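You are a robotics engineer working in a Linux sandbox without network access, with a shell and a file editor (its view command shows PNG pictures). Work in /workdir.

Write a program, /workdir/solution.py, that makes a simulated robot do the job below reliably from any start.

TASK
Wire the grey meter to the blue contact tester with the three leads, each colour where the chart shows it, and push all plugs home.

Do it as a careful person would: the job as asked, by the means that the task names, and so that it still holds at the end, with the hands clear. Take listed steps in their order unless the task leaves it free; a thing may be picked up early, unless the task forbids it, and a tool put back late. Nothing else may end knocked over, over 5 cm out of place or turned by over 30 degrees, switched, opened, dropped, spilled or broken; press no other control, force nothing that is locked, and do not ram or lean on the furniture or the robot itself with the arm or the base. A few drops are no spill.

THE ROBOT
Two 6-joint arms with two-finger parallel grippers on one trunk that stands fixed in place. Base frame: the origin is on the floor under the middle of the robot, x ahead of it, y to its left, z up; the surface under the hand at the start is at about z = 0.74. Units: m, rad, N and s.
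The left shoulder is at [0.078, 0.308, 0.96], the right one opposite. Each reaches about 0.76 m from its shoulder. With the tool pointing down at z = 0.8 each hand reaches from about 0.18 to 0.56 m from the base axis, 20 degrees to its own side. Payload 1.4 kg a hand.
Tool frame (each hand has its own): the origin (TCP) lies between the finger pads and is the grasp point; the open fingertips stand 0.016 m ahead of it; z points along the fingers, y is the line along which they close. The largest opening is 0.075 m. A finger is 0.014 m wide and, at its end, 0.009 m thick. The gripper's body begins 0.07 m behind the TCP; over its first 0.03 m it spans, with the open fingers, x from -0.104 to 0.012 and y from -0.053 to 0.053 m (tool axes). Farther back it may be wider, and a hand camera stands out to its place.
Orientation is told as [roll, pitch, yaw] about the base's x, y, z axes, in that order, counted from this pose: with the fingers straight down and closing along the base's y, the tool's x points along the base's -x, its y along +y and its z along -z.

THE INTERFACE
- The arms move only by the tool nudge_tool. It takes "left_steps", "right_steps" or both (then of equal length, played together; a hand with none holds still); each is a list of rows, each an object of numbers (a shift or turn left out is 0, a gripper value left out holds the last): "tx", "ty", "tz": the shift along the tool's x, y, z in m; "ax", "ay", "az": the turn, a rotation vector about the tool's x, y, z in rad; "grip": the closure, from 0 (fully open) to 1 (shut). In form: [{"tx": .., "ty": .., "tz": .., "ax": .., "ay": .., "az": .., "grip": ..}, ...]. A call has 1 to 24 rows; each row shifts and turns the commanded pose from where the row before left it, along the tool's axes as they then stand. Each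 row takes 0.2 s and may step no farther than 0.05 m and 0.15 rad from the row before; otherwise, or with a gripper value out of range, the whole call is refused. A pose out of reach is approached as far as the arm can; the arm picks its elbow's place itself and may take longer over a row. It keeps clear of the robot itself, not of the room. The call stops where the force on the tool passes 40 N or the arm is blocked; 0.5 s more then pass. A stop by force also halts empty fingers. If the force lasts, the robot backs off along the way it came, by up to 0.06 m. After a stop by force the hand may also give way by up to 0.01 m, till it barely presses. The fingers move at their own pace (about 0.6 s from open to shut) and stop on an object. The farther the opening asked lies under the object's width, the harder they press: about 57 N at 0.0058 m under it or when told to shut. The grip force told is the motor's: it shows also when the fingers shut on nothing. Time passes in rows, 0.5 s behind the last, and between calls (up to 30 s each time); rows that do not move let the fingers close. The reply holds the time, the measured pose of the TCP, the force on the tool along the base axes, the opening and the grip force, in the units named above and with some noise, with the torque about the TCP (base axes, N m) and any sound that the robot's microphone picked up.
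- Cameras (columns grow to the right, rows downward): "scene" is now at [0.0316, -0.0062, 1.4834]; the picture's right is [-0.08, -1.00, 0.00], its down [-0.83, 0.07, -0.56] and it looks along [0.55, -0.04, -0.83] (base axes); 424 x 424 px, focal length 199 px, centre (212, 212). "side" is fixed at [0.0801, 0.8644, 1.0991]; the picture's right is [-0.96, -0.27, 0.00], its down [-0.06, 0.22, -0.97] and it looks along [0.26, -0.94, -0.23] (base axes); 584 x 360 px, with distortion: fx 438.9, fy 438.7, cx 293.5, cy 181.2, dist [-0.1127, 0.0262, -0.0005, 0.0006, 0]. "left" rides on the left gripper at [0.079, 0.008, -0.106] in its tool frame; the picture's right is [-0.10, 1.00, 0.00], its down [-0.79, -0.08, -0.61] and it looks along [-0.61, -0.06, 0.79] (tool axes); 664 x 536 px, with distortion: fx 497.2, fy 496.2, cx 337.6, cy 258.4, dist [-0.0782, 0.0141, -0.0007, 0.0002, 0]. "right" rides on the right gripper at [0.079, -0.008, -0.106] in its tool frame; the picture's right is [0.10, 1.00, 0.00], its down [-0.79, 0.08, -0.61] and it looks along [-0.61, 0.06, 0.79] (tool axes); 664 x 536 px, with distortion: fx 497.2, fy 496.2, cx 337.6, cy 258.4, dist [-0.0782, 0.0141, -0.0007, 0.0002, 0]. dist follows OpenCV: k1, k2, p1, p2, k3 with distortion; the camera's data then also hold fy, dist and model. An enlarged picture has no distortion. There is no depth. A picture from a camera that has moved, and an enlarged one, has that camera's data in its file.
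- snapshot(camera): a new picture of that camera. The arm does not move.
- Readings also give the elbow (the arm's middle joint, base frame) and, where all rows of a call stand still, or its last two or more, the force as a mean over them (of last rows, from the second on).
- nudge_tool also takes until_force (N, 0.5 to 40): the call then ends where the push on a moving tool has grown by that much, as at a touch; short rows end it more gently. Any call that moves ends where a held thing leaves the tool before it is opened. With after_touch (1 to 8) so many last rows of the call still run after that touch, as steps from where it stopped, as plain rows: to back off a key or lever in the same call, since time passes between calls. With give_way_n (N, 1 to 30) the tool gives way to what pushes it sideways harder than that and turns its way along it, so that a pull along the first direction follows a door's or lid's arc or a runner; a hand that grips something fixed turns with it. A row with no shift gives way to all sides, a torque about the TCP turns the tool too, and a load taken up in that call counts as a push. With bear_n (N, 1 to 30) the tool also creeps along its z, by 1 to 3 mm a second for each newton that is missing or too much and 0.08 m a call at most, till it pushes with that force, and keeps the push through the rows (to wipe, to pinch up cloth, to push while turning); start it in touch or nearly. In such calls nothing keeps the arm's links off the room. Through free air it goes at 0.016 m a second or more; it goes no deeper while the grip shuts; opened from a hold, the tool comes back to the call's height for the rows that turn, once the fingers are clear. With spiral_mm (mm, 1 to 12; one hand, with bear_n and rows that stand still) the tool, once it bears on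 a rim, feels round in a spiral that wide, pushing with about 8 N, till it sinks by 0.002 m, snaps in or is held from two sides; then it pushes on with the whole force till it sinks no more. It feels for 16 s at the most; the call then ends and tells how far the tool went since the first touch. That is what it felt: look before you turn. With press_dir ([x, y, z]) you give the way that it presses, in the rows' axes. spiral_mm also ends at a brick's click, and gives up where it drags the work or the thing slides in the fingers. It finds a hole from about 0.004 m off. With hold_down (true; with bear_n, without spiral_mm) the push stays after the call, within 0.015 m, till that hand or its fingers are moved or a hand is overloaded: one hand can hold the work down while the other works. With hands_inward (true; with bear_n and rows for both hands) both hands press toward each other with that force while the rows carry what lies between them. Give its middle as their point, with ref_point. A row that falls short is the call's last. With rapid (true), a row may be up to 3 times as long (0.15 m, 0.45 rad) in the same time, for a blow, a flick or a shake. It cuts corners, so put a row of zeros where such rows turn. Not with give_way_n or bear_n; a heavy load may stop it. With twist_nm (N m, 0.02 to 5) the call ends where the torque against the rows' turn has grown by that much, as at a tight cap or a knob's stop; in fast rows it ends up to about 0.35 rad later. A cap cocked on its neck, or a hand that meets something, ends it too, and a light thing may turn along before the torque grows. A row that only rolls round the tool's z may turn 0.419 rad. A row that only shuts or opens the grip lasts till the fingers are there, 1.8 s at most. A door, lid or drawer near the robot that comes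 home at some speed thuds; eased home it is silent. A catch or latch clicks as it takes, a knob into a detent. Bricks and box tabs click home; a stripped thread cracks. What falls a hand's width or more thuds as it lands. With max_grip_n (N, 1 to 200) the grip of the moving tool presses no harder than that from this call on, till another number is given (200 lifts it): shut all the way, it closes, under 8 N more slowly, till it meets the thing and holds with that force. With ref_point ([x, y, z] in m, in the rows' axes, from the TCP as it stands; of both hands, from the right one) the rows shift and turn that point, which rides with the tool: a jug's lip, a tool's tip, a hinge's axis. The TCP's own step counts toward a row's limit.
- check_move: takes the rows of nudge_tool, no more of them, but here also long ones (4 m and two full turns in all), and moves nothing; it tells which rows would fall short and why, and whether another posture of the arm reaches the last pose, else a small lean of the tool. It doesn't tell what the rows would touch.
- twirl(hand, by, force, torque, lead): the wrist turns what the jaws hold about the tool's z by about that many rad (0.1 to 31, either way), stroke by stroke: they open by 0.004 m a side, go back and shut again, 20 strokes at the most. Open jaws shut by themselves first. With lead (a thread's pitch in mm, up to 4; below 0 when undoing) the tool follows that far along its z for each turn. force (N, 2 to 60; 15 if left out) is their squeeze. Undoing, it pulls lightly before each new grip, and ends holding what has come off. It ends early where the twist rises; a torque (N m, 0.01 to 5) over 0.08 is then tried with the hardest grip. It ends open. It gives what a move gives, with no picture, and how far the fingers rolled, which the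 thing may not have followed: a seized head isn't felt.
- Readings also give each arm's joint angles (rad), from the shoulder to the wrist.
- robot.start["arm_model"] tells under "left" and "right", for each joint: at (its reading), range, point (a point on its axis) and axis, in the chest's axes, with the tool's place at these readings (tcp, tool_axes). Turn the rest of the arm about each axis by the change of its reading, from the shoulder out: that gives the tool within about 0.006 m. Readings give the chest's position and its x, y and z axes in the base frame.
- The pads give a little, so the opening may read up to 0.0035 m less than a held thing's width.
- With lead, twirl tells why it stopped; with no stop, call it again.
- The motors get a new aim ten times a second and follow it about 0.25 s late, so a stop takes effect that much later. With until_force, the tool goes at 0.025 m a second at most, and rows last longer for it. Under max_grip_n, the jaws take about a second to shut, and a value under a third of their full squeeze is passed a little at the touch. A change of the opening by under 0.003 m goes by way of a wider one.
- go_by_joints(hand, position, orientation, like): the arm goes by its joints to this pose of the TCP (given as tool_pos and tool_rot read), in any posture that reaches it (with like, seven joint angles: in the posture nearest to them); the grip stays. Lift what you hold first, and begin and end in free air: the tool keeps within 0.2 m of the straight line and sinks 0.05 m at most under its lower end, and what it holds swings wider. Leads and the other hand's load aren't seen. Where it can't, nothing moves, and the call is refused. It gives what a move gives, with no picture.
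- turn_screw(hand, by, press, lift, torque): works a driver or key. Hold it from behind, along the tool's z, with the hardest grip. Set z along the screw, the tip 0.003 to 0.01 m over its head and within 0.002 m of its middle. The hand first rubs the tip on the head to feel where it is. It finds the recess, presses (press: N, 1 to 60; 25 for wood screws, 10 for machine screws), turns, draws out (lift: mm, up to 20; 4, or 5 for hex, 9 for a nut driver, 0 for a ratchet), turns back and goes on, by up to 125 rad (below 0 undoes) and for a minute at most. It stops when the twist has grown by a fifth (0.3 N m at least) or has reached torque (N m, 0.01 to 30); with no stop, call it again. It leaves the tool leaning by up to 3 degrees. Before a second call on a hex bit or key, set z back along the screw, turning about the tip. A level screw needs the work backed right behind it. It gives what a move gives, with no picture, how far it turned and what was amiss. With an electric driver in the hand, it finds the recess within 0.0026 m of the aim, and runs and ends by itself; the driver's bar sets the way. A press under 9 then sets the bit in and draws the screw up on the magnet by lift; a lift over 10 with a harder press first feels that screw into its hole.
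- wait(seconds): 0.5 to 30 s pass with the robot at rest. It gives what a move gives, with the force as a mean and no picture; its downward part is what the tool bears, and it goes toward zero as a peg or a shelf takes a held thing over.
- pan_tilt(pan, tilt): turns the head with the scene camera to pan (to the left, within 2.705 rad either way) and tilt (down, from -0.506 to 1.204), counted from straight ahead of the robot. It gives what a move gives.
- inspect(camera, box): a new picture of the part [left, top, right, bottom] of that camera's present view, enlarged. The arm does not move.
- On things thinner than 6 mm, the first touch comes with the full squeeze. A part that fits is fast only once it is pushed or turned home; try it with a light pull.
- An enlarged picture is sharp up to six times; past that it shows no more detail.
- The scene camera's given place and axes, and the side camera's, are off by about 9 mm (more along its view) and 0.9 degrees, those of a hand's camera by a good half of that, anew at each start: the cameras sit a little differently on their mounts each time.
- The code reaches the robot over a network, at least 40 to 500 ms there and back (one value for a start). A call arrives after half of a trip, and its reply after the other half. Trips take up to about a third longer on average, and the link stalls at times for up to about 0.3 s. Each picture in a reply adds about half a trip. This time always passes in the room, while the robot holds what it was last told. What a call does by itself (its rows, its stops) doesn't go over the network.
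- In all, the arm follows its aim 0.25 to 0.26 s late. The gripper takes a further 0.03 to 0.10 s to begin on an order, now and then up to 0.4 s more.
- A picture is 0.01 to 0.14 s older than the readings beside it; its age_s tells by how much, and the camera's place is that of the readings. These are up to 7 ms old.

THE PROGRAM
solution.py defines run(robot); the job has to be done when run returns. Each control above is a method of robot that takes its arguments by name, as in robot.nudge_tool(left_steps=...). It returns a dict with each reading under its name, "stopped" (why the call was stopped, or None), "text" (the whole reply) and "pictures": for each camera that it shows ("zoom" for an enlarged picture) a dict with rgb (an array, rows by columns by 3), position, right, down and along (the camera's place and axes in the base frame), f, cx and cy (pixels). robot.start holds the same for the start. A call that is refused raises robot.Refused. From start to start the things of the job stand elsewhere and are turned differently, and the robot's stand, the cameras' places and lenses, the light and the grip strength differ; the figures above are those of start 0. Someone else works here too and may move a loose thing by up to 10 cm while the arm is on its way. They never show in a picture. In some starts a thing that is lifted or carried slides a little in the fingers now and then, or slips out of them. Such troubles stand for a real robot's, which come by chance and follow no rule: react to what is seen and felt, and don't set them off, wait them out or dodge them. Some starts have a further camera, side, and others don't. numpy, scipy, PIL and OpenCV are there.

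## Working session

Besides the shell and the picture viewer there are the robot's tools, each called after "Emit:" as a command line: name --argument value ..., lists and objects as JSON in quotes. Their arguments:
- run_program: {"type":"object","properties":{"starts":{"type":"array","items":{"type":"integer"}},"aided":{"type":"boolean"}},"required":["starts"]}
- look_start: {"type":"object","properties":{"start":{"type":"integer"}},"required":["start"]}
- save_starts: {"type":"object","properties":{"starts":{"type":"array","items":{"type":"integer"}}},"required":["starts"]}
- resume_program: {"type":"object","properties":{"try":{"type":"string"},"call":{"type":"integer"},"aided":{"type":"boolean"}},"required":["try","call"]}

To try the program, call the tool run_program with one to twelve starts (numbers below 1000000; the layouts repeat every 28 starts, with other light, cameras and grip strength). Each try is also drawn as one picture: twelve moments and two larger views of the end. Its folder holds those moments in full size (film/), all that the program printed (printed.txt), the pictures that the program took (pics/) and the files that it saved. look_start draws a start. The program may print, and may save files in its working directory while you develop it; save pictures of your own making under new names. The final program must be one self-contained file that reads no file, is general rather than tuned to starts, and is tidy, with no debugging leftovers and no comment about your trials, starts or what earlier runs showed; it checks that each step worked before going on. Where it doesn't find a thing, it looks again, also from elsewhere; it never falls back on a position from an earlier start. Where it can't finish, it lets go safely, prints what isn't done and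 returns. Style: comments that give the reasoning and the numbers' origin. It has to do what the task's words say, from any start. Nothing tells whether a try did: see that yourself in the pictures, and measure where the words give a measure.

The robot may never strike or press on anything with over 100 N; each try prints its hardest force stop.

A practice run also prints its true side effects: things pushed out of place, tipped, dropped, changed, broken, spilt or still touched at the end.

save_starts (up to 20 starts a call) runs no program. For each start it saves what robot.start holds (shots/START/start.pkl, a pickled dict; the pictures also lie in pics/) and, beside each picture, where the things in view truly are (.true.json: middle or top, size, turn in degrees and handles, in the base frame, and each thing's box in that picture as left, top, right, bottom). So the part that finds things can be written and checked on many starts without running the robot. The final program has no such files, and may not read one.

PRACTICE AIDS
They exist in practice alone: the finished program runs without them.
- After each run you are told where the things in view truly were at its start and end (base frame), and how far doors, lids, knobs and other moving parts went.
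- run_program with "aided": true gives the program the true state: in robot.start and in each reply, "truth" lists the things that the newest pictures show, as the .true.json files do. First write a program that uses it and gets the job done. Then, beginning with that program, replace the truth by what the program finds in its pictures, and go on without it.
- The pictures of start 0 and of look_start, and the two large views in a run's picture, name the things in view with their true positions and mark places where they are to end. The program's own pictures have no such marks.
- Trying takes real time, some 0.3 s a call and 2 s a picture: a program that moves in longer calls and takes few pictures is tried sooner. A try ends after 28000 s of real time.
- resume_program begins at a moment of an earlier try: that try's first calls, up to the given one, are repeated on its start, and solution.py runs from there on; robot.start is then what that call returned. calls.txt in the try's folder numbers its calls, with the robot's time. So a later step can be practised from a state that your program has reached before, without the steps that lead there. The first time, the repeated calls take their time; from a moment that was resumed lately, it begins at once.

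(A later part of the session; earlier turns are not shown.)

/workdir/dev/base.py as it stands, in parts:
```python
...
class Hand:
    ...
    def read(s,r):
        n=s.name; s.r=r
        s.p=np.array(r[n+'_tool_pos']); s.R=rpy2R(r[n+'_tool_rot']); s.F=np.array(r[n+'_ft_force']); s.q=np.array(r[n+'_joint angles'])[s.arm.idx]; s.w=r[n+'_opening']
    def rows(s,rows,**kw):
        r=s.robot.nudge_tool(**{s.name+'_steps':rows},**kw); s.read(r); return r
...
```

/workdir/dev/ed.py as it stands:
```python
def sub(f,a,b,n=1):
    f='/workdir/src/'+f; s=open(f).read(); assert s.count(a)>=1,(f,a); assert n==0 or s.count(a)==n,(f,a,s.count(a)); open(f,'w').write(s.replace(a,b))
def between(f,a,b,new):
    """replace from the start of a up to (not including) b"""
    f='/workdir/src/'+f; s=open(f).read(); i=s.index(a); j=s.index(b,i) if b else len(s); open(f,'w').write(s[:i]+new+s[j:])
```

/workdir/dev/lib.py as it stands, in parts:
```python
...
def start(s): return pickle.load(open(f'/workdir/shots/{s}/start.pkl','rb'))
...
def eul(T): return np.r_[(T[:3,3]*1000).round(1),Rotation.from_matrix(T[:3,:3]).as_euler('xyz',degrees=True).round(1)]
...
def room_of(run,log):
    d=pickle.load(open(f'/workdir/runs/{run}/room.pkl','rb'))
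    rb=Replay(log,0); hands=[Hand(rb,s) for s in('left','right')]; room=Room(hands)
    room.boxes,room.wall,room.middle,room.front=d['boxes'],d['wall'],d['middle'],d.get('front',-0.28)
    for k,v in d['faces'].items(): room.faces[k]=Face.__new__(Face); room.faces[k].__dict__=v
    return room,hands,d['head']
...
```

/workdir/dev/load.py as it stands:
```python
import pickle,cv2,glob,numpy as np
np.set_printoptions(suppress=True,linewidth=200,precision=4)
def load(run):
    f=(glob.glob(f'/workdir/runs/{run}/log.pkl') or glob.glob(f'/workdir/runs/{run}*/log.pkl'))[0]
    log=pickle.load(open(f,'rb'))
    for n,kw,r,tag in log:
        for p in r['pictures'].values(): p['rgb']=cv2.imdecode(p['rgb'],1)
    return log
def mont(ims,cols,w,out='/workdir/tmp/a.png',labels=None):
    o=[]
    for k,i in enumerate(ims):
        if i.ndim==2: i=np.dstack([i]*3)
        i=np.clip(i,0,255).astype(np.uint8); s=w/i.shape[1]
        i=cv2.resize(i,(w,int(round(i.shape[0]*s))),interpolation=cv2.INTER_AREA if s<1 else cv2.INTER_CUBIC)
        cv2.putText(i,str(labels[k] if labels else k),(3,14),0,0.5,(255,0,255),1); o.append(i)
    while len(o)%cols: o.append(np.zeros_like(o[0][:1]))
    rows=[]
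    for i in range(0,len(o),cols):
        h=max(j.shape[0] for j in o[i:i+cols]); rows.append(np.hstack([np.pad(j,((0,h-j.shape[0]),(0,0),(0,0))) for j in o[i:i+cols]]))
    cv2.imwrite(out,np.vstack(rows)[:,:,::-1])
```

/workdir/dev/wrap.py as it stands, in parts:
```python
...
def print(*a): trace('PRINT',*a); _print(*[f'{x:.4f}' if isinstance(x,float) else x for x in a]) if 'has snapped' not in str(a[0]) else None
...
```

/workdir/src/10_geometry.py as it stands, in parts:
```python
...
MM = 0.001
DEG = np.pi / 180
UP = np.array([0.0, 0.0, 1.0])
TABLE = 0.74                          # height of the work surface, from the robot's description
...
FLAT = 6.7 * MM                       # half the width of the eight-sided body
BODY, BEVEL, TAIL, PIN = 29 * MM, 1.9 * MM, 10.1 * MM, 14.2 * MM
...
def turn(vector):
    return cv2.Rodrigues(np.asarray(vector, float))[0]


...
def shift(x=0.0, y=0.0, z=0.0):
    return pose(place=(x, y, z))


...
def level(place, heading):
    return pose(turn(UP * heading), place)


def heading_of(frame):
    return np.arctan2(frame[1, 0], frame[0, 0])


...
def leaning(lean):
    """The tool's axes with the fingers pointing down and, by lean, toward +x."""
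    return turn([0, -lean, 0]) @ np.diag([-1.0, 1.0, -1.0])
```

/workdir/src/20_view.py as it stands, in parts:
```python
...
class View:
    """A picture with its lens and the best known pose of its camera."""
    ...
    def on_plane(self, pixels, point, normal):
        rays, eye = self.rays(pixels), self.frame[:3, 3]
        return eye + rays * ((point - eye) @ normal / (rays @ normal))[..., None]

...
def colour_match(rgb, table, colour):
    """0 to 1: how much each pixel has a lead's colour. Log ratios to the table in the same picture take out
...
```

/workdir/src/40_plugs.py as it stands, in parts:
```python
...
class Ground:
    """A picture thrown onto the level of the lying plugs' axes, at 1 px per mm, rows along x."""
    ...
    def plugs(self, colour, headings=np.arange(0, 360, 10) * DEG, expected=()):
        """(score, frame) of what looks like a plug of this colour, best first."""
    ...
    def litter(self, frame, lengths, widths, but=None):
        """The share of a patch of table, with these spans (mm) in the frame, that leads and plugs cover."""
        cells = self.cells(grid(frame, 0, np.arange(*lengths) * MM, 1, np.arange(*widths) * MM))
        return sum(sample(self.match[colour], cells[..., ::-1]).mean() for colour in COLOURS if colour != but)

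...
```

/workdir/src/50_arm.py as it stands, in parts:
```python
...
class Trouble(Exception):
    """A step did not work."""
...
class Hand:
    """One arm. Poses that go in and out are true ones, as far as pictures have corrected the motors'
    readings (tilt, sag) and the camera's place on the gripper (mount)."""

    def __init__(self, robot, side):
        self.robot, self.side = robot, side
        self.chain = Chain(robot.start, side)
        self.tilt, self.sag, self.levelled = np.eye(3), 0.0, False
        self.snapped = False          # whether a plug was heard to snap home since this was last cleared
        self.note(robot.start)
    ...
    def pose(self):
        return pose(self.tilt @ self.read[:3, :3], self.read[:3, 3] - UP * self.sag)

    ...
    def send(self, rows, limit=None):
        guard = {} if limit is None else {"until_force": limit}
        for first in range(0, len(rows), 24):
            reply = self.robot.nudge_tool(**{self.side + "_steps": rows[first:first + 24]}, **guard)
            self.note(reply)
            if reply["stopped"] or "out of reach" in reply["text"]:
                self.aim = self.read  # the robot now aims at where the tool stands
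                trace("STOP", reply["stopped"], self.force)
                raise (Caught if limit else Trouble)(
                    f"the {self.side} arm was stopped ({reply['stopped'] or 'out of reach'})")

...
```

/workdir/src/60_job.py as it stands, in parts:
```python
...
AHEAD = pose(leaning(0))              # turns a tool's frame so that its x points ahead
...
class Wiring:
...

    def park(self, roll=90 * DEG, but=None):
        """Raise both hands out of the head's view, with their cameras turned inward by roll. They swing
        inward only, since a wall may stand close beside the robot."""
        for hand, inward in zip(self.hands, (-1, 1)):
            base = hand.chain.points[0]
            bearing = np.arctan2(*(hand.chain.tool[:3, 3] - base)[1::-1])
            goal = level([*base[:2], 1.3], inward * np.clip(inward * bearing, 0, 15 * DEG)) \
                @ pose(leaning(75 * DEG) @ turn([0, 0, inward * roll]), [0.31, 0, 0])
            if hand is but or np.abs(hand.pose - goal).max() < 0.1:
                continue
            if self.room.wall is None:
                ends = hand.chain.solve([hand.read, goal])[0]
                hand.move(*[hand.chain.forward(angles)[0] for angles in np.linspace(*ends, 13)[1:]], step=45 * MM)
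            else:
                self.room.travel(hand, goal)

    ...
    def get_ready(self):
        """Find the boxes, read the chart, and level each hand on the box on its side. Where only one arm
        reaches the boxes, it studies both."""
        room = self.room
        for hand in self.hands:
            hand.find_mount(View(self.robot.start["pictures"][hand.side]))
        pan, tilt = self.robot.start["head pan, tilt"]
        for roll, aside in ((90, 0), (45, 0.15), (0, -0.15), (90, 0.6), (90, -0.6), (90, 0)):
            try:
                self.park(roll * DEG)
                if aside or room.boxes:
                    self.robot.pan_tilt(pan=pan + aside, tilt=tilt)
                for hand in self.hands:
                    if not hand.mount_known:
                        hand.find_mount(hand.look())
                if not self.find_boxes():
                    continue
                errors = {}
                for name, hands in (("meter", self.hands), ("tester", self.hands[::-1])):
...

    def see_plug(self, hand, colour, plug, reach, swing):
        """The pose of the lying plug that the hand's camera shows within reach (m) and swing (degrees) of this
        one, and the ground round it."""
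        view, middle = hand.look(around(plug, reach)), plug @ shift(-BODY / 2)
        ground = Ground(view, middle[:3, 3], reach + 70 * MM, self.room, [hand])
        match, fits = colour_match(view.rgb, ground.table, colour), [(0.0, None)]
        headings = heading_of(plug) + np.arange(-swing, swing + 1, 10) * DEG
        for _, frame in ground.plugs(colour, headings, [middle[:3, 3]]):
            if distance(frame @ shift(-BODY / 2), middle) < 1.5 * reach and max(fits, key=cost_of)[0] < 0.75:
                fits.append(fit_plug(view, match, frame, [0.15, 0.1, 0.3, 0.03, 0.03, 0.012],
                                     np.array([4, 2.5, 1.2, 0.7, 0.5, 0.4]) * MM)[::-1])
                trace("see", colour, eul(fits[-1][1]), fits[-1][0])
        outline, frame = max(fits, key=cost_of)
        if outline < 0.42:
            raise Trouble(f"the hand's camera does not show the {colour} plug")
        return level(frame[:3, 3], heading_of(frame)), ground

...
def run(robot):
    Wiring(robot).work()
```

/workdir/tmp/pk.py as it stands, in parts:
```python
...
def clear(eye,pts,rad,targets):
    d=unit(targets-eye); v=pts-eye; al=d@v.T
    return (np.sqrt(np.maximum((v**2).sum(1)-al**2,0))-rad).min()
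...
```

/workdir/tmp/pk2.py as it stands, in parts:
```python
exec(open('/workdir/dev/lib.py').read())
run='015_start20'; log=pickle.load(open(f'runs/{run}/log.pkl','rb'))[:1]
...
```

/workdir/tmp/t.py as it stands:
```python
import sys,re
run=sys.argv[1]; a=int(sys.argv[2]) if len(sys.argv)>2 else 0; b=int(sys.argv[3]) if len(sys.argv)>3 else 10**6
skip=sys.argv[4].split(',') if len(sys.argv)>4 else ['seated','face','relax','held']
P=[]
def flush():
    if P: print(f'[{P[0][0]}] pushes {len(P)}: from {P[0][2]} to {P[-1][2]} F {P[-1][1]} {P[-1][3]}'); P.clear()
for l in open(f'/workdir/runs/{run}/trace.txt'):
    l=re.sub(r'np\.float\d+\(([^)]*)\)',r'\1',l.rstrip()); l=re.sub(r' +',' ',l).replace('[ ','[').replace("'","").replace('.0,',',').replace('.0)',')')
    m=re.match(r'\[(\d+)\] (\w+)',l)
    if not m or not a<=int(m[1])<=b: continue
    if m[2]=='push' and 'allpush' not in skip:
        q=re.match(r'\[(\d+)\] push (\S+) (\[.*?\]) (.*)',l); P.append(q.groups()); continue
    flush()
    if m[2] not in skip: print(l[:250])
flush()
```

```bash
cd /workdir && python3 - <<'E'
exec(open('/workdir/dev/ed.py').read())
f='60_job.py'
between(f,'    def park(self','            if hand is but','''    def park(self, but=None, style=0):
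        """Raise the hands out of the head's view, with their cameras turned inward. They swing inward only,
        since a wall may stand close beside the robot. The other styles hide other parts of the view."""
        swing, radius, height, lean, roll = ((15, 0.25, 1.45, 95, 90), (0, 0.31, 1.38, 75, 90), (10, 0.31, 1.3, 75, 45))[style]
        for hand, inward in zip(self.hands, (-1, 1)):
            goal = level([*hand.chain.points[0][:2], height], inward * swing * DEG) \\
                @ pose(leaning(lean * DEG) @ turn([0, 0, inward * roll * DEG]), [radius, 0, 0])
''')
sub(f,'''        for roll, aside in ((90, 0), (45, 0.15), (0, -0.15), (90, 0.6), (90, -0.6), (90, 0)):
            try:
                self.park(roll * DEG)
''','''        for style, aside in ((0, 0), (1, 0.15), (2, -0.15), (0, 0.6), (0, -0.6), (1, 0)):
            try:
                self.park(style=style)
''')
sub('50_arm.py','''            reply = self.robot.nudge_tool(**{self.side + "_steps": rows[first:first + 24]}, **guard)
''','''            try:
                reply = self.robot.nudge_tool(**{self.side + "_steps": rows[first:first + 24]}, **guard)
            except self.robot.Refused as refusal:
                self.aim = self.read
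                raise Trouble(f"the {self.side} arm refused a move ({refusal})") from refusal
''')
E
./build.sh; cat > tmp/sp.py <<'E'
exec(open('/workdir/dev/lib.py').read())
# replay every see_plug picture through the present code
from multiprocessing import Pool
cv2.setNumThreads(1)
def do(run):
    log=load(run); room,hands,head=room_of(run,log); out=[]
    W=Wiring.__new__(Wiring); W.room=room; T=[]
    global trace
    trace=lambda *a: T.append(a)
    for i,(n,k,r,tag) in enumerate(log):
        if tag!='see_plug' or r['state']['job'][0] not in sys.argv[1]: continue
        st=r['state']; v=View(list(r['pictures'].values())[0],st['frame']); h=hands[st['side']=='right']
        h.read=st['pose']; h.opening=st['opening']; h.look=lambda at: v; room.boxes=st['boxes']
        second=st['pose'][2,3]<0.80
        c=v.on_plane(v.size/2,UP*(TABLE+FLAT),UP); g=level(c,heading_of(st['pose']@AHEAD))@shift(BODY/2)
        T.clear(); t=time.time()
        try: p,gr=W.see_plug(h,st['job'][0],g,(18 if second else 45)*MM,50 if second else 180); res=f"across {gr.litter(p,(-38,-2),(-4,5),st['job'][0]):.2f}"
        except Trouble as e: res='FAIL'
        out.append(f"{run[-7:]} {i} {'2' if second else '1'} {res} "+' '.join(f'{a[2][[0,1,2,4,5]].round()} {a[3]:.2f}' for a in T).replace('.','',0))
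    return out
with Pool(2) as P:
    for o in P.imap(do,sys.argv[2:]): print('\n'.join(o))
E
python3 tmp/sp.py black 015_start14 015_start2 015_start3 015_start20 | sed 's/\. / /g; s/\.\]/]/g; s/  */ /g' | head -44
```

```text
start14 68 1 across 0.00 [434 157 745 1 -3] 0.91
start14 71 2 FAIL 
start14 79 1 across 0.00 [ 413 -250 745 -1 -3] 0.89
start14 81 2 across 0.00 [ 413 -249 745 1 -3] 0.89
start14 125 1 across 0.00 [432 158 743 2 -27] 0.93
start14 128 2 FAIL 
_start2 22 1 across 0.00 [ 500 -202 742 -2 -10] 0.83
_start2 24 2 across 0.00 [ 496 -199 748 -0 -9] 0.87
_start2 284 1 across 0.00 [556 197 743 0 -53] 0.84
_start2 287 2 across 0.00 [559 197 743 0 -53] 0.76
_start2 295 1 across 0.00 [559 192 741 -2 -52] 0.84
_start2 298 2 across 0.00 [558 198 743 1 -53] 0.80
_start2 344 1 FAIL 
_start2 351 1 across 0.00 [472 248 744 -0 -52] 0.92
_start2 354 2 across 0.00 [473 249 742 1 -52] 0.99
_start2 428 1 FAIL [482 21 756 3 48] 0.41 [ 468 -6 748 0 -146] 0.31
_start2 435 1 across 0.00 [492 25 749 0 45] 0.73 [ 460 -10 740 0 -150] 0.30
_start2 438 2 FAIL 
_start2 446 1 across 0.00 [507 20 742 12 36] 0.83
_start2 482 1 across 0.00 [ 469 8 750 -4 -156] 0.66 [502 23 746 8 24] 0.68
_start2 489 1 across 0.00 [485 25 748 -1 40] 0.73 [458 102 748 2 76] 0.55
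_start2 492 2 across 0.00 [ 454 3 748 2 -154] 0.54
_start2 536 1 across 0.00 [440 -20 738 -4 4] 0.74
_start2 538 2 across 0.00 [437 -22 746 -2 4] 0.81
_start3 23 1 across 0.00 [ 372 -219 746 2 12] 0.88
_start3 25 2 across 0.00 [ 369 -219 748 3 13] 0.91
_start3 285 1 across 0.00 [388 134 740 1 -23] 0.90
_start3 288 2 across 0.00 [389 134 741 3 -24] 0.99
start20 34 1 across 0.00 [ 486 -178 746 -0 -45] 0.92
start20 36 2 FAIL 
start20 561 1 across 0.04 [ 189 -466 742 -2 10] 0.72
start20 570 1 across 0.53 [ 193 -462 730 4 11] 0.74
start20 580 1 across 0.49 [ 199 -465 743 2 10] 0.50
start20 597 1 FAIL 
start20 614 1 FAIL 
start20 635 1 FAIL 
start20 655 1 FAIL 
start20 674 1 FAIL 
start20 692 1 FAIL 
start20 694 2 FAIL 
start20 713 1 FAIL 
start20 715 2 FAIL 
start20 734 1 FAIL 
start20 753 1 FAIL 
```

```bash
cd /workdir && cat > tmp/sp2.py <<'E'
exec(open('/workdir/dev/lib.py').read())
ims=[]
for a in sys.argv[1:]:
    run,i=a.split(':'); log=load(run); room,hands,head=room_of(run,log); r=log[int(i)][2]
    st=r['state']; v=View(list(r['pictures'].values())[0],st['frame']); h=hands[st['side']=='right']
    h.read=st['pose']; h.opening=st['opening']; room.boxes=st['boxes']; col=st['job'][0]
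    c=v.on_plane(v.size/2,UP*(TABLE+FLAT),UP); g=Ground(v,c,0.088,room,[h]); print(g.table,[(round(s,2),eul(f)) for s,f in g.plugs(col,heading_of(st['pose']@AHEAD)+np.arange(-50,51,10)*DEG,[c])],c)
    ims+=[v.rgb,colour_match(v.rgb,g.table,col)*255,g.match[col]*155+g.shown*100]
mont(ims,6,260)
E
python3 tmp/sp2.py 015_start14:71 015_start14:128 015_start20:36 015_start2:438 015_start2:344 015_start2:492
```

```text
[144.34 145.51 131.16] [(np.float32(0.98), array([435.1, 154.3, 746.7,   0. ,   0. ,  -2.3]))] [0.39 0.16 0.75]
[131.   131.62 118.4 ] [(np.float32(0.95), array([432.9, 155.6, 746.7,   0. ,   0. , -27.1]))] [0.39 0.18 0.75]
[133.63 123.07 109.34] [(np.float32(0.93), array([ 489.4, -182.4,  746.7,    0. ,    0. ,  -45.1]))] [ 0.46 -0.15  0.75]
[98.64 93.52 83.22] [] [0.47 0.   0.75]
[118.91 112.64 101.4 ] [] [0.27 0.04 0.75]
[112.72 109.04 100.1 ] [(np.float32(0.63), array([ 451.9,    1.5,  746.7,    0. ,    0. , -152.2]))] [0.47 0.02 0.75]
```

View /workdir/tmp/a.png

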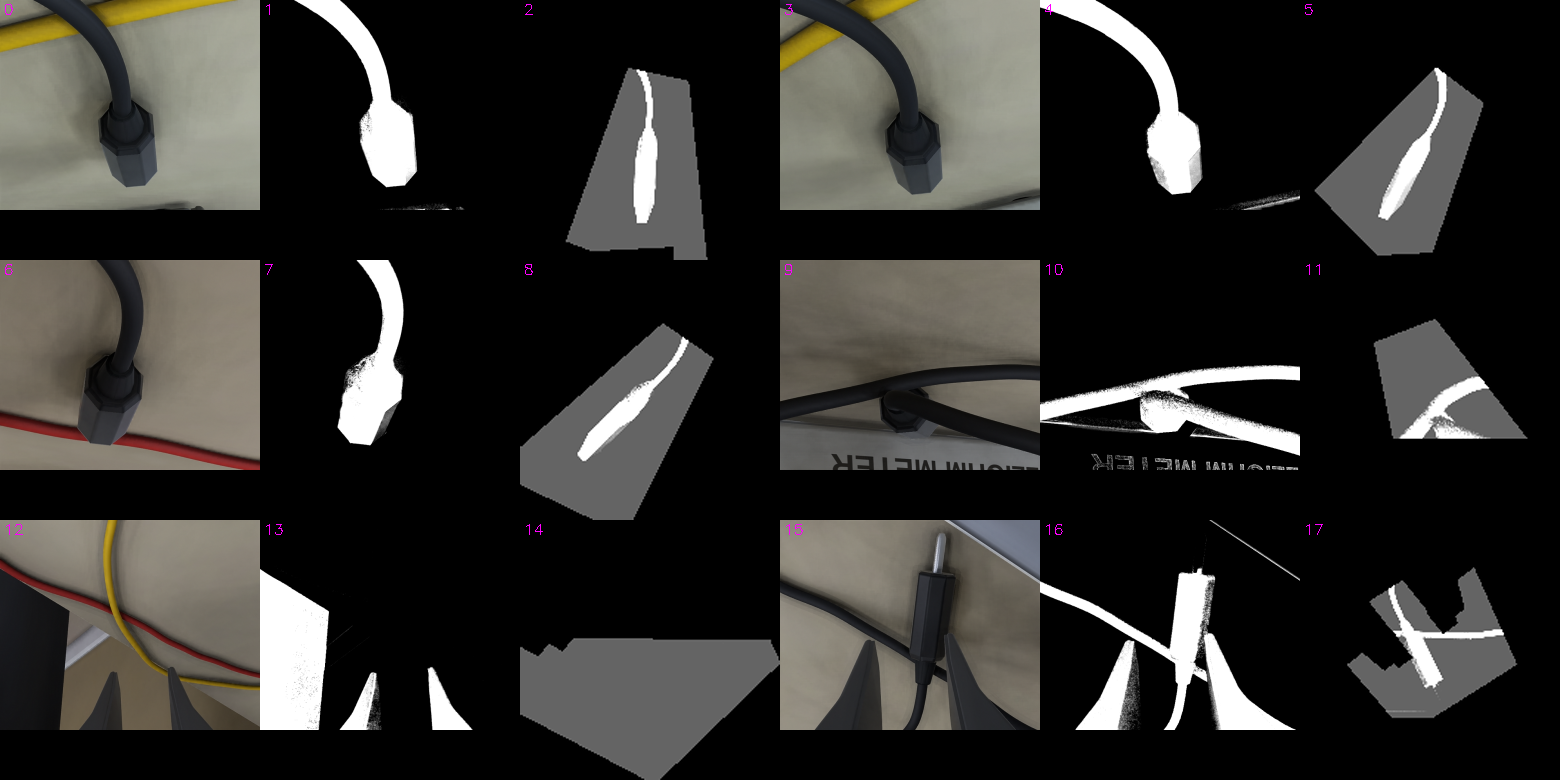

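Emit:
run_program --starts '[30,48,44,29,52,36]' --aided true

```text
start 30: the program ran to its end; ended at 611 s after 381 calls; force stops 0; side effects: none; picture: runs/016_start30/film.png
truly, at the start (base frame, m): black test lead middle [0.439, 0.014, 0.743]; black plug middle [0.546, 0.204, 0.747], turned -99.0 degrees; black plug middle [0.479, -0.201, 0.747], turned -99.0 degrees; yellow test lead middle [0.292, -0.02, 0.743]; yellow plug middle [0.379, 0.236, 0.747], turned -86.0 degrees; yellow plug middle [0.411, -0.263, 0.747], turned -86.0 degrees; red test lead middle [0.378, -0.016, 0.742]; red plug middle [0.553, 0.256, 0.747], turned -99.0 degrees; red plug middle [0.463, -0.328, 0.747], turned -99.0 degrees; blue contact tester middle [0.606, -0.151, 0.789], turned -96.0 degrees
truly, at the end (base frame, m): black test lead middle [0.458, 0.043, 0.766]; black plug middle [0.506, 0.006, 0.787], turned -89.0 degrees; black plug middle [0.534, -0.078, 0.787], turned -96.0 degrees; yellow test lead middle [0.354, -0.042, 0.756]; yellow plug middle [0.505, 0.095, 0.787], turned -90.0 degrees; yellow plug middle [0.521, -0.209, 0.787], turned -96.0 degrees; red test lead middle [0.354, 0.018, 0.753]; red plug middle [0.505, 0.138, 0.787], turned -89.0 degrees; red plug middle [0.529, -0.122, 0.787], turned -95.0 degrees
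seated 6 cpu 114

start 48: the program ran to its end; ended at 1007 s after 592 calls; force stops 0; side effects: none; picture: runs/016_start48/film.png
truly, at the start (base frame, m): black test lead middle [0.278, -0.267, 0.743]; black plug middle [0.474, -0.175, 0.747], turned -135.0 degrees; black plug middle [0.184, -0.464, 0.747], turned -135.0 degrees; yellow test lead middle [0.305, -0.194, 0.742]; yellow plug middle [0.549, -0.048, 0.747], turned -118.0 degrees; yellow plug middle [0.252, -0.444, 0.747], turned -121.0 degrees; red test lead middle [0.384, -0.313, 0.744]; red plug middle [0.722, -0.23, 0.747], turned -142.0 degrees; red plug middle [0.255, -0.592, 0.747], turned -142.0 degrees; blue contact tester middle [0.368, -0.521, 0.789], turned -139.0 degrees; grey meter middle [0.569, -0.381, 0.798], turned -127.0 degrees
truly, at the end (base frame, m): black test lead middle [0.237, -0.354, 0.753]; black plug middle [0.465, -0.385, 0.787], turned -127.0 degrees; black plug middle [0.17, -0.462, 0.747], turned -101.0 degrees; yellow test lead middle [0.288, -0.286, 0.755]; yellow plug middle [0.518, -0.315, 0.787], turned -127.0 degrees; yellow plug middle [0.262, -0.501, 0.786], turned -138.0 degrees; red test lead middle [0.312, -0.288, 0.758]; red plug middle [0.545, -0.281, 0.787], turned -127.0 degrees; grey meter middle [0.569, -0.381, 0.798], turned -127.0 degrees; blue contact tester middle [0.368, -0.522, 0.789], turned -139.0 degrees
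Trying again: no free way for the right arm.
Trying again: the fingers have no room at the yellow plug.
Trying again: the yellow plug fell from its socket.
Not done: the yellow plug is not in the tester's socket 4.
Not done: the black plug is not in the tester's socket 1.
seated 4 cpu 214

start 44: the program ran to its end; ended at 966 s after 549 calls; force stops 0; side effects: none; picture: runs/016_start44/film.png
truly, at the start (base frame, m): black test lead middle [0.426, -0.291, 0.743]; black plug middle [0.64, -0.251, 0.747], turned -150.0 degrees; black plug middle [0.287, -0.459, 0.747], turned -150.0 degrees; yellow test lead middle [0.31, -0.278, 0.743]; yellow plug middle [0.559, -0.183, 0.747], turned -139.0 degrees; yellow plug middle [0.191, -0.523, 0.747], turned -139.0 degrees; red test lead middle [0.319, -0.274, 0.743]; red plug middle [0.634, -0.186, 0.747], turned -139.0 degrees; red plug middle [0.169, -0.549, 0.747], turned -142.0 degrees; blue contact tester middle [0.398, -0.53, 0.789], turned -135.0 degrees; grey meter middle [0.54, -0.354, 0.798], turned -128.0 degrees
truly, at the end (base frame, m): black test lead middle [0.355, -0.27, 0.763]; black plug middle [0.437, -0.357, 0.787], turned -128.0 degrees; black plug middle [0.388, -0.426, 0.787], turned -135.0 degrees; yellow test lead middle [0.27, -0.299, 0.755]; yellow plug middle [0.491, -0.288, 0.787], turned -128.0 degrees; yellow plug middle [0.291, -0.516, 0.786], turned -134.0 degrees; red test lead middle [0.285, -0.275, 0.753]; red plug middle [0.518, -0.253, 0.787], turned -128.0 degrees; red plug middle [0.357, -0.458, 0.787], turned -135.0 degrees; blue contact tester middle [0.398, -0.53, 0.789], turned -135.0 degrees; grey meter middle [0.54, -0.354, 0.798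], turned -128.0 degrees
Trying again: the yellow plug fell from its socket.
Not done: the yellow plug is not in the tester's socket 4.
seated 5 cpu 168

start 29: the program ran to its end; ended at 551 s after 361 calls; force stops 0; side effects: none; picture: runs/016_start29/film.png
truly, at the start (base frame, m): black test lead middle [0.319, -0.335, 0.743]; black plug middle [0.508, -0.228, 0.747], turned -130.0 degrees; black plug middle [0.239, -0.536, 0.747], turned -131.0 degrees; yellow test lead middle [0.422, -0.248, 0.743]; yellow plug middle [0.684, -0.173, 0.747], turned -141.0 degrees; yellow plug middle [0.286, -0.477, 0.747], turned -140.0 degrees; red test lead middle [0.311, -0.309, 0.742]; red plug middle [0.59, -0.144, 0.747], turned -122.0 degrees; red plug middle [0.258, -0.631, 0.747], turned -125.0 degrees; blue contact tester middle [0.413, -0.547, 0.789], turned -139.0 degrees; grey meter middle [0.574, -0.38, 0.798], turned -131.0 degrees
truly, at the end (base frame, m): black test lead middle [0.316, -0.376, 0.766]; black plug middle [0.471, -0.378, 0.787], turned -131.0 degrees; black plug middle [0.411, -0.443, 0.787], turned -139.0 degrees; yellow test lead middle [0.345, -0.29, 0.759]; yellow plug middle [0.529, -0.311, 0.787], turned -131.0 degrees; yellow plug middle [0.311, -0.53, 0.787], turned -139.0 degrees; red test lead middle [0.326, -0.233, 0.739]; red plug middle [0.557, -0.278, 0.787], turned -131.0 degrees; red plug middle [0.378, -0.472, 0.787], turned -139.0 degrees
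seated 6 cpu 117

start 52: the program ran to its end; ended at 729 s after 436 calls; force stops 0; side effects: none; picture: runs/016_start52/film.png
truly, at the start (base frame, m): black test lead middle [0.403, -0.282, 0.743]; black plug middle [0.616, -0.233, 0.747], turned -147.0 degrees; black plug middle [0.271, -0.455, 0.747], turned -147.0 degrees; yellow test lead middle [0.264, -0.266, 0.743]; yellow plug middle [0.504, -0.14, 0.747], turned -130.0 degrees; yellow plug middle [0.179, -0.523, 0.747], turned -132.0 degrees; red test lead middle [0.284, -0.311, 0.742]; red plug middle [0.566, -0.153, 0.747], turned -127.0 degrees; red plug middle [0.213, -0.625, 0.747], turned -127.0 degrees; blue contact tester middle [0.381, -0.531, 0.789], turned -136.0 degrees; grey meter middle [0.526, -0.357, 0.798], turned -130.0 degrees
truly, at the end (base frame, m): black test lead middle [0.352, -0.268, 0.767]; black plug middle [0.423, -0.357, 0.787], turned -130.0 degrees; black plug middle [0.374, -0.428, 0.787], turned -136.0 degrees; yellow test lead middle [0.262, -0.291, 0.756]; yellow plug middle [0.478, -0.288, 0.787], turned -130.0 degrees; yellow plug middle [0.279, -0.519, 0.787], turned -136.0 degrees; red test lead middle [0.296, -0.283, 0.756]; red plug middle [0.506, -0.254, 0.787], turned -130.0 degrees; red plug middle [0.342, -0.458, 0.787], turned -136.0 degrees
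Trying again: no free way for the right arm.
seated 6 cpu 126

start 36: the program ran to its end; ended at 922 s after 518 calls; force stops 0; side effects: none; picture: runs/016_start36/film.png
truly, at the start (base frame, m): black test lead middle [0.461, 0.191, 0.745]; black plug middle [0.326, 0.369, 0.747], turned -31.0 degrees; black plug middle [0.679, 0.16, 0.747], turned -31.0 degrees; yellow test lead middle [0.438, 0.178, 0.742]; yellow plug middle [0.301, 0.411, 0.747], turned -37.0 degrees; yellow plug middle [0.699, 0.109, 0.747], turned -37.0 degrees; red test lead middle [0.317, 0.234, 0.743]; red plug middle [0.21, 0.538, 0.747], turned -47.0 degrees; red plug middle [0.615, 0.109, 0.747], turned -46.0 degrees; grey meter middle [0.426, 0.465, 0.798], turned -37.0 degrees; blue contact tester middle [0.594, 0.298, 0.789], turned -47.0 degrees
truly, at the end (base frame, m): black test lead middle [0.364, 0.225, 0.764]; black plug middle [0.431, 0.362, 0.787], turned -37.0 degrees; black plug middle [0.491, 0.293, 0.787], turned -47.0 degrees; yellow test lead middle [0.386, 0.177, 0.755]; yellow plug middle [0.36, 0.414, 0.787], turned -37.0 degrees; yellow plug middle [0.581, 0.196, 0.787], turned -47.0 degrees; red test lead middle [0.292, 0.208, 0.744]; red plug middle [0.326, 0.441, 0.787], turned -37.0 degrees; red plug middle [0.521, 0.261, 0.787], turned -47.0 degrees
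Looking again: the right arm was stopped (stopped in row 6 (right hand): the arm was blocked (forearm on something outside); the commanded pose is now the measured one).
Looking again: the right arm was stopped (stopped in row 5 (right hand): the arm was blocked (forearm on something outside); the commanded pose is now the measured one).
Trying again: the hand's camera does not show the red plug.
Trying again: the hand's camera does not show the red plug.
seated 6 cpu 154
```

```bash
cd /workdir && head -c 600 runs/016_start36/trace.txt; echo; head -12 runs/016_start36/calls.txt | cut -c1-200; python3 - <<'E'
import sys; sys.path.insert(0,'dev')
from load import *
log=load('016_start36')
for n,k,r,t in log[:8]:
    if 'right_tool_pos' in r: print(n,r['right_tool_pos'],r['right_tool_rot'],r['right_elbow'],r['right_joint angles'],r['right_ft_force'])
ims=[p['rgb'] for p in log[0][2]['pictures'].values()]+[cv2.imread(f)[...,::-1] for f in sorted(glob.glob('runs/016_start36/film/*'))[:3]]
mont(ims,3,500)
E
python3 tmp/t.py 016_start44 0 2000 seated,face,relax,loose,see,search | grep -B12 -A3 "fell"
```

```text
[2] STOP stopped in row 6 (right hand): the arm was blocked (forearm on something outside); the commanded pose is now the measured one [-2.6  1.3 -0.2]
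[2] PRINT Looking again: the right arm was stopped (stopped in row 6 (right hand): the arm was blocked (forearm on something outside); the commanded pose is now the measured one).
[4] STOP stopped in row 5 (right hand): the arm was blocked (forearm on something outside); the commanded pose is now the measured one [0.6 2.3 0.8]
[4] PRINT Looking again: the right arm was stopped (stopped in row 5 (right hand): the arm was blocked (forearm on some
1 6.0 s nudge_tool
2 8.0 s nudge_tool
3 11.4 s nudge_tool
4 13.1 s nudge_tool
5 16.5 s nudge_tool
6 19.8 s nudge_tool
7 21.3 s pan_tilt
8 21.7 s snapshot
9 22.4 s snapshot
10 23.0 s snapshot
11 23.8 s inspect
12 24.5 s inspect
start [0.301, -0.2442, 0.8843] [-0.002, -0.003, 0.002] [0.1164, -0.2893, 1.2198] [0.194, 0.14, 0.0, 2.065, 0.934, 1.573, 0.194] [-0.7, -1.4, -0.2]
nudge_tool [0.301, -0.2443, 0.8843] [-0.002, -0.003, 0.0] [0.1164, -0.2893, 1.2198] [0.194, 0.14, 0.0, 2.065, 0.934, 1.573, 0.194] [0.0, -0.2, -0.2]
nudge_tool [0.3043, -0.2294, 0.9436] [0.093, -0.002, -0.281] [0.0915, -0.2912, 1.2252] [0.154, 0.051, 0.0, 1.922, 1.129, 1.487, 0.436] [-2.6, 1.3, -0.2]
nudge_tool [0.3039, -0.2298, 0.9419] [0.087, -0.002, -0.276] [0.0935, -0.2933, 1.2239] [0.155, 0.054, 0.0, 1.925, 1.126, 1.492, 0.433] [-2.3, 1.8, 0.7]
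nudge_tool [0.2868, -0.2275, 0.9746] [0.073, 0.089, -0.414] [0.0901, -0.295, 1.2239] [0.136, 0.035, 0.0, 1.833, 1.312, 1.461, 0.552] [0.6, 2.3, 0.8]
nudge_tool [0.2871, -0.2273, 0.9744] [0.075, 0.089, -0.414] [0.0901, -0.295, 1.2239] [0.136, 0.033, 0.0, 1.833, 1.311, 1.461, 0.552] [0.2, 2.5, 0.1]
nudge_tool [0.3613, -0.2472, 1.298] [1.253, -0.759, -1.171] [-0.0313, -0.2963, 1.2018] [-0.033, -0.433, 0.0, 1.429, 0.808, 1.367, 0.738] [-0.6, 1.3, -1.7]
pan_tilt [0.3615, -0.2474, 1.2982] [1.255, -0.761, -1.177] [-0.0295, -0.2958, 1.1987] [-0.03, -0.435, 0.0, 1.431, 0.806, 1.374, 0.738] [0.3, -0.4, 0.9]
[147] pushes 17: from [-13.7 0.7 1.7] to [2.5 -0.8 -0.4] F 15.50 [-18.7 -3.5 2.4] snap
[165] PRINT The red plug has snapped into the meters socket 1.
[170] JOB (yellow, tester, 3) right [207.4 -531.3 746.7 0. 0. -30. ] plug 3.71
[176] plan plug 3.84 10.00 [-29. 0. 12.8 180. 18. 180. ]
[184] grip 2.10 11.90 [0.3 0.5 -0.3]
[186] held [-27. 0. 14.1 19.1] slide 0.00 4.45 0.09
[189] held [-27.1 -0.1 14.4 18.5] slide -0.75 6.35 0.08
[193] held [-27.6 -0. 14.8 18. ] slide -2.25 5.60 0.06
[202] pushes 4: from [-12.3 -0.1 1.6] to [-7.5 -1. 0.6] F 3.50 [-6.6 -0.5 2.4]
[207] held [-27.2 -0.2 14.6 16.4] slide -1.75 4.59 0.06
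[208] stays [-8.6 0.1 0.6 -0.4 -1.4 0.2]
[215] regrip 0.00 [-40.4 0. 14.6 -179.6 17.8 -179.4]
[216] PRINT Trying again: the yellow plug fell from its socket.
[251] JOB (red, tester, 1) right [185. -559.4 746.7 0. 0. -40. ] plug 3.06
[258] plan plug 2.22 10.00 [-34.5 0. 9.1 180. 40. 180. ]
[268] grip 2.39 11.90 [-0.1 0.5 3.1]
```

View /workdir/tmp/a.png

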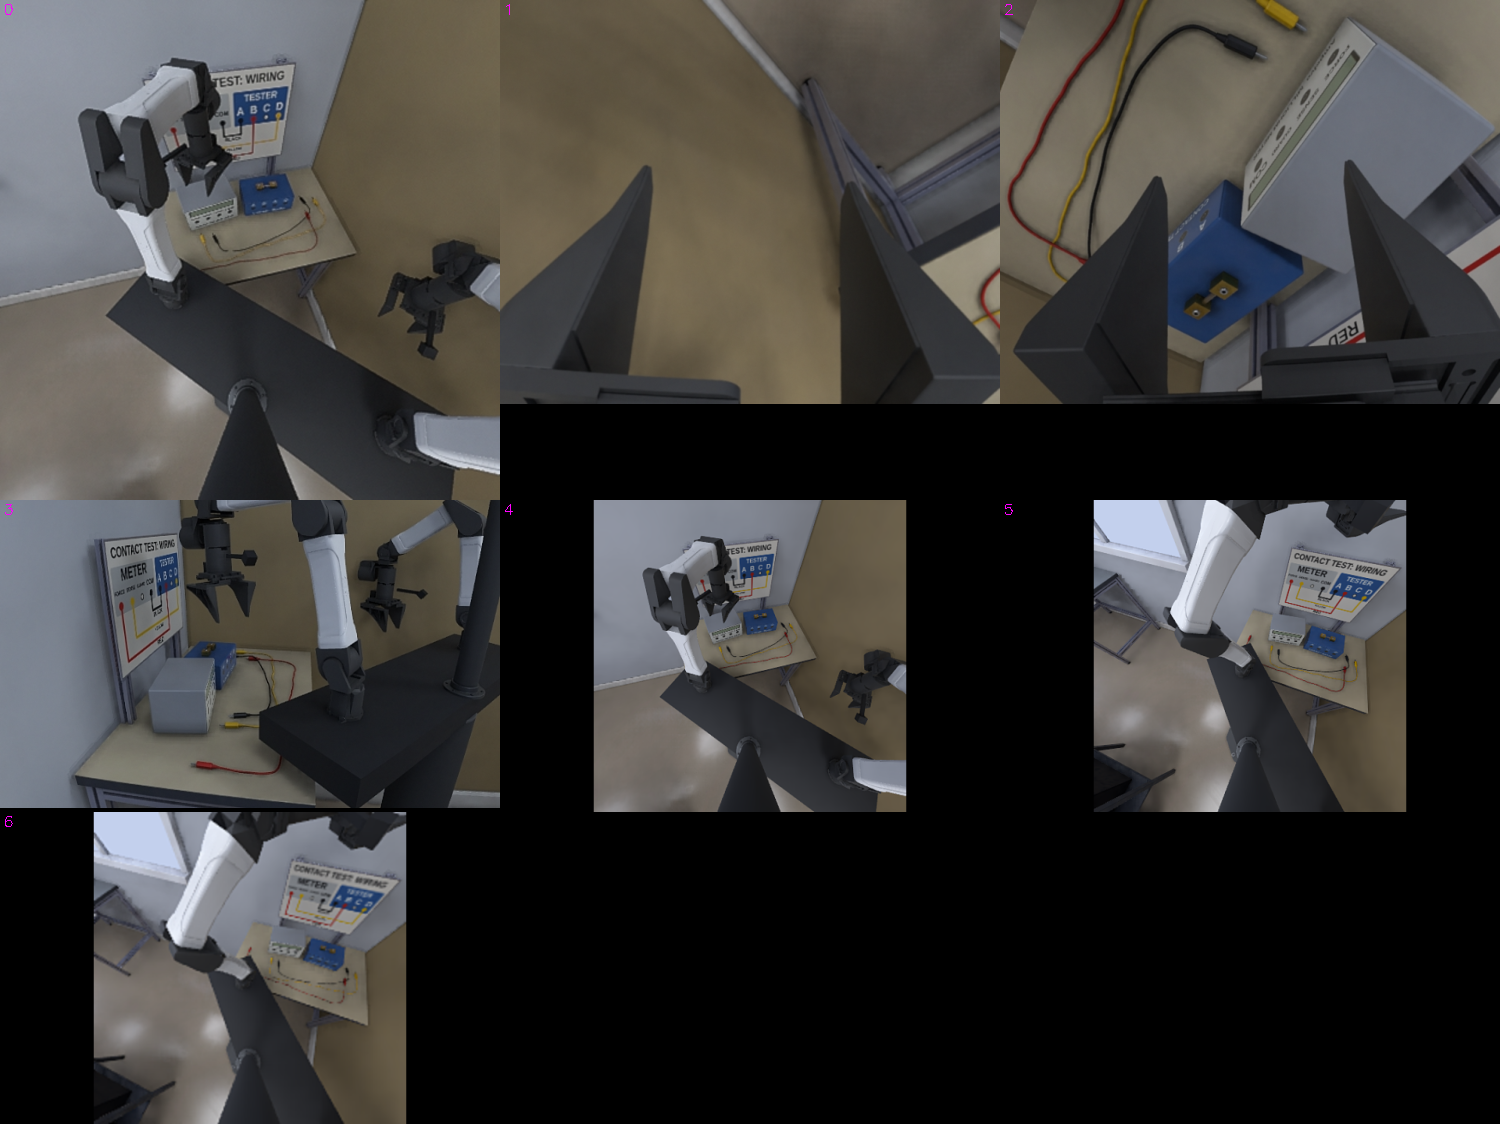

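```bash
cd /workdir && python3 - <<'E'
import pickle
print([round(pickle.load(open(f'shots/{s}/start.pkl','rb'))['head pan, tilt'][0],2) for s in range(28)])
E
python3 tmp/t.py 016_start48 0 2000 seated,face,relax,held | cut -c1-170 | grep -v "search.*\[\]$" | head -64; python3 tmp/t.py 016_start52 | grep -B6 "no free"| cut -c1-170; python3 tmp/t.py 016_start36 | grep -B3 "does not"| cut -c1-170
```

```text
[-0.08, -0.73, 0.05, -0.22, -0.27, -0.04, -0.17, -0.22, 0.5, -0.12, -0.19, -0.15, -0.25, -0.02, 0.0, -0.12, -0.59, -0.16, -0.36, -0.13, -0.77, -0.09, -0.18, -0.01, -0.68, -0.15, -0.14, -0.1]
[24] loose [(black, 0.76, 483, -193, -50), (red, 0.91, 721, -248, -50), (red, 0.82, 260, -597, -60), (yellow, 0.94, 266, -448, -30), (yellow, 0.9, 560, -66, -30)]
[26] search [0.2 -0.5 0.7] [(black, 0.72, 184, -477, -40)]
[34] JOB (black, meter, 3) right [482.7 -193.4 746.7 0. 0. -50. ] plug 0.89
[37] see black [486.3 -177. 744.1 -0.2 -0.6 -44.8] 0.94
[40] see black [484.9 -178.9 747.3 -0.4 0.1 -45.8] 0.83
[40] plan plug 0.89 0.00 [-34.2 0. 8.6 180. 45. 180. ]
[48] grip 2.69 11.90 [-0.8 1.1 4. ]
[62] pushes 15: from [-10. 1.7 5.3] to [6.5 -0.6 1.8] F 11.00 [-7. 2. -1.3]
[79] stays [-0.9 -0.1 -0. 0.3 1.4 -0. ]
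[83] regrip 12.10 [-36.6 0. 10.8 179.6 45. 179.7]
[84] pushes 3: from [0.5 -1.4 0.6] to [1.5 -1.7 0.3] F 3.50 [-9.2 -2. 4.1] snap
[88] PRINT The black plug has snapped into the meters socket 4.
[98] loose [(red, 0.91, 722, -249, -50), (red, 0.82, 260, -597, -60), (yellow, 0.96, 266, -448, -30), (yellow, 0.91, 560, -66, -30)]
[98] JOB (yellow, meter, 1) right [559.9 -66.5 746.7 0. 0. -30. ] plug 0.89
[100] see yellow [566.5 -45.7 747.8 7.7 -1.4 -27.6] 0.90
[102] see yellow [560.4 -47.3 750. 1.9 0. -28.2] 0.90
[102] plan plug 0.89 0.00 [-34.2 0. 8.6 180. 45. 180. ]
[113] grip 1.11 11.90 [-0.7 -0.3 4. ]
[132] pushes 11: from [-13.8 -0.4 2.5] to [0.4 -0.7 1.2] F 6.50 [-7.5 0.9 3.2] snap
[144] PRINT The yellow plug has snapped into the meters socket 2.
[153] loose [(red, 0.91, 721, -248, -50), (red, 0.81, 260, -597, -60), (yellow, 0.93, 265, -450, -30)]
[155] JOB (red, meter, 0) right [720.7 -248.4 746.7 0. 0. -50. ] plug 3.34
[158] see red [732.3 -237.9 746.3 -3.1 0.3 -53. ] 0.86
[161] see red [732.9 -237.4 750.3 4.3 -1.5 -55.8] 0.83
[161] plan plug 4.88 40.00 [-34.2 0. 8.6 180. 45. 180. ]
[180] grip -0.72 11.90 [-3.8 -1.5 0.9]
[182] PRINT Trying again: no free way for the right arm.
[206] loose [(red, 0.94, 576, -161, -60), (red, 0.84, 263, -593, -50), (yellow, 0.92, 265, -450, -30)]
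[206] JOB (red, meter, 0) right [575.6 -160.9 746.7 0. 0. -60. ] plug 1.37
[209] see red [581.6 -144.2 745.8 -1.9 -0. -58.4] 0.87
[211] see red [576.8 -140.9 747. 0.2 1.2 -56.8] 0.91
[211] plan plug 1.60 0.00 [-34.2 0. 8.6 180. 45. 180. ]
[228] grip 1.87 12.00 [2.3 2.3 4. ]
[243] pushes 15: from [-14. 0.1 1.5] to [1.4 -1.2 1.3] F 9.50 [-10.6 -2.6 -0.6] snap
[259] PRINT The red plug has snapped into the meters socket 1.
[268] loose [(red, 0.74, 262, -592, -40), (yellow, 0.9, 265, -450, -30)]
[268] JOB (yellow, tester, 3) right [264.9 -450.5 746.7 0. 0. -30. ] carry 9.61
[271] see yellow [258.1 -458.7 742.3 4.8 -1.5 -21.7] 0.90
[271] PRINT Trying again: the fingers have no room at the yellow plug.
[279] loose [(red, 0.74, 262, -592, -40), (yellow, 0.9, 265, -450, -30)]
[279] JOB (yellow, tester, 3) right [264.9 -450.5 746.7 0. 0. -30. ] drag 13.49
[291] drag 1.98 3.30 [197.6 -428.5 755.6 -180. -8. -160. ] [211.5 -269.1 760.6 -180. -8. -160. ]
[302] loose [(red, 0.6, 211, -511, -40), (yellow, 0.9, 270, -442, -10)]
[302] JOB (yellow, tester, 3) right [269.6 -441.8 746.7 0. 0. -10. ] plug 13.50
[306] see yellow [259.7 -450.2 745.3 3.1 2.6 -10.8] 0.92
[308] see yellow [265.1 -452.5 739. -10. -1.7 -14. ] 0.68
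[308] plan plug 13.53 30.00 [-29. 0. 12.8 180. 18. 180. ]
[318] grip 4.96 12.00 [0.5 -0.1 0.4]
[334] pushes 4: from [-12.5 -0.3 0.4] to [-9. 0.2 0.4] F 3.50 [-6.9 -0.9 6.8]
[340] stays [-9.5 -0.5 1.1 -0.4 -0.2 0.5]
[351] pushes 7: from [-12.5 0.1 0.9] to [-9.3 -1. 0.7] F 9.50 [-13.6 -1.8 6.8]
[360] stays [-13.5 -0.7 -0. -0.8 1.5 0.1]
[369] pushes 6: from [-21.2 -0.7 -0.3] to [-12.5 -0.9 0.3] F 5.00 [-13.1 0.3 17.1]
[386] pushes 5: from [-13.6 0.3 -0. ] to [-10. -0.5 0.3] F 3.50 [-4. -0.7 3.7]
[393] stays [-11.1 -0.3 0.3 -0.3 1.7 -0. ]
[400] pushes 2: from [-20.5 -0.5 0.1] to [-20.5 -0.2 0.2] F 3.50 [-12.6 0.7 18.1]
[415] pushes 9: from [-14.1 -0.6 0.6] to [-3. -0.8 0.1] F 9.50 [-6.1 1.4 -5.7]
[426] stays [-6.3 -0.2 0.9 0.1 2.5 0. ]
[431] regrip 0.00 [-40.4 0. 18.5 179.9 7.7 179.6]
[432] PRINT Trying again: the yellow plug fell from its socket.
[442] loose [(red, 0.61, 215, -507, 10)]
[442] JOB (red, tester, 1) right [214.6 -506.8 746.7 0. 0. 10. ] plug 3.30
[446] see red [202.8 -524.3 744.6 6.2 -1.1 -24.2] 0.88
[449] see red [203.3 -527.1 743.3 -14.7 0.1 -26.2] 0.65
[267] loose [(black, 0.78, 624, -243, -70), (red, 0.91, 574, -157, -40)]
[267] JOB (black, meter, 3) right [624.2 -242.6 746.7 0. 0. -70. ] plug 2.84
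[270] see black [618.1 -242.1 738.8 1.4 1.7 -72. ] 0.80
[273] see black [621.3 -247.1 743.3 -3.1 1.9 -73. ] 0.78
[273] plan plug 3.00 10.00 [-34.2 0. 8.6 180. 45. 180. ]
[288] grip 1.61 12.00 [0.2 2.7 5. ]
[290] PRINT Trying again: no free way for the right arm.
[167] see red [626.9 105. 744.2 -2.3 1.7 45.4] 0.94
[171] see red [637.9 114.4 743.1 -3.8 -3.9 42.8] 0.38
[171] see red [604.5 87.4 747.1 -1.8 -0. 43.8] 0.29
[171] PRINT Trying again: the hands camera does not show the red plug.
--
[179] JOB (red, tester, 1) left [623.8 109.8 746.7 0. 0. 40. ] plug 4.45
[182] see red [625.7 104.3 744.5 -1.6 3. 44.1] 0.94
[186] see red [637.8 113. 743.5 -2.8 -4.1 42.8] 0.38
[186] PRINT Trying again: the hands camera does not show the red plug.
```

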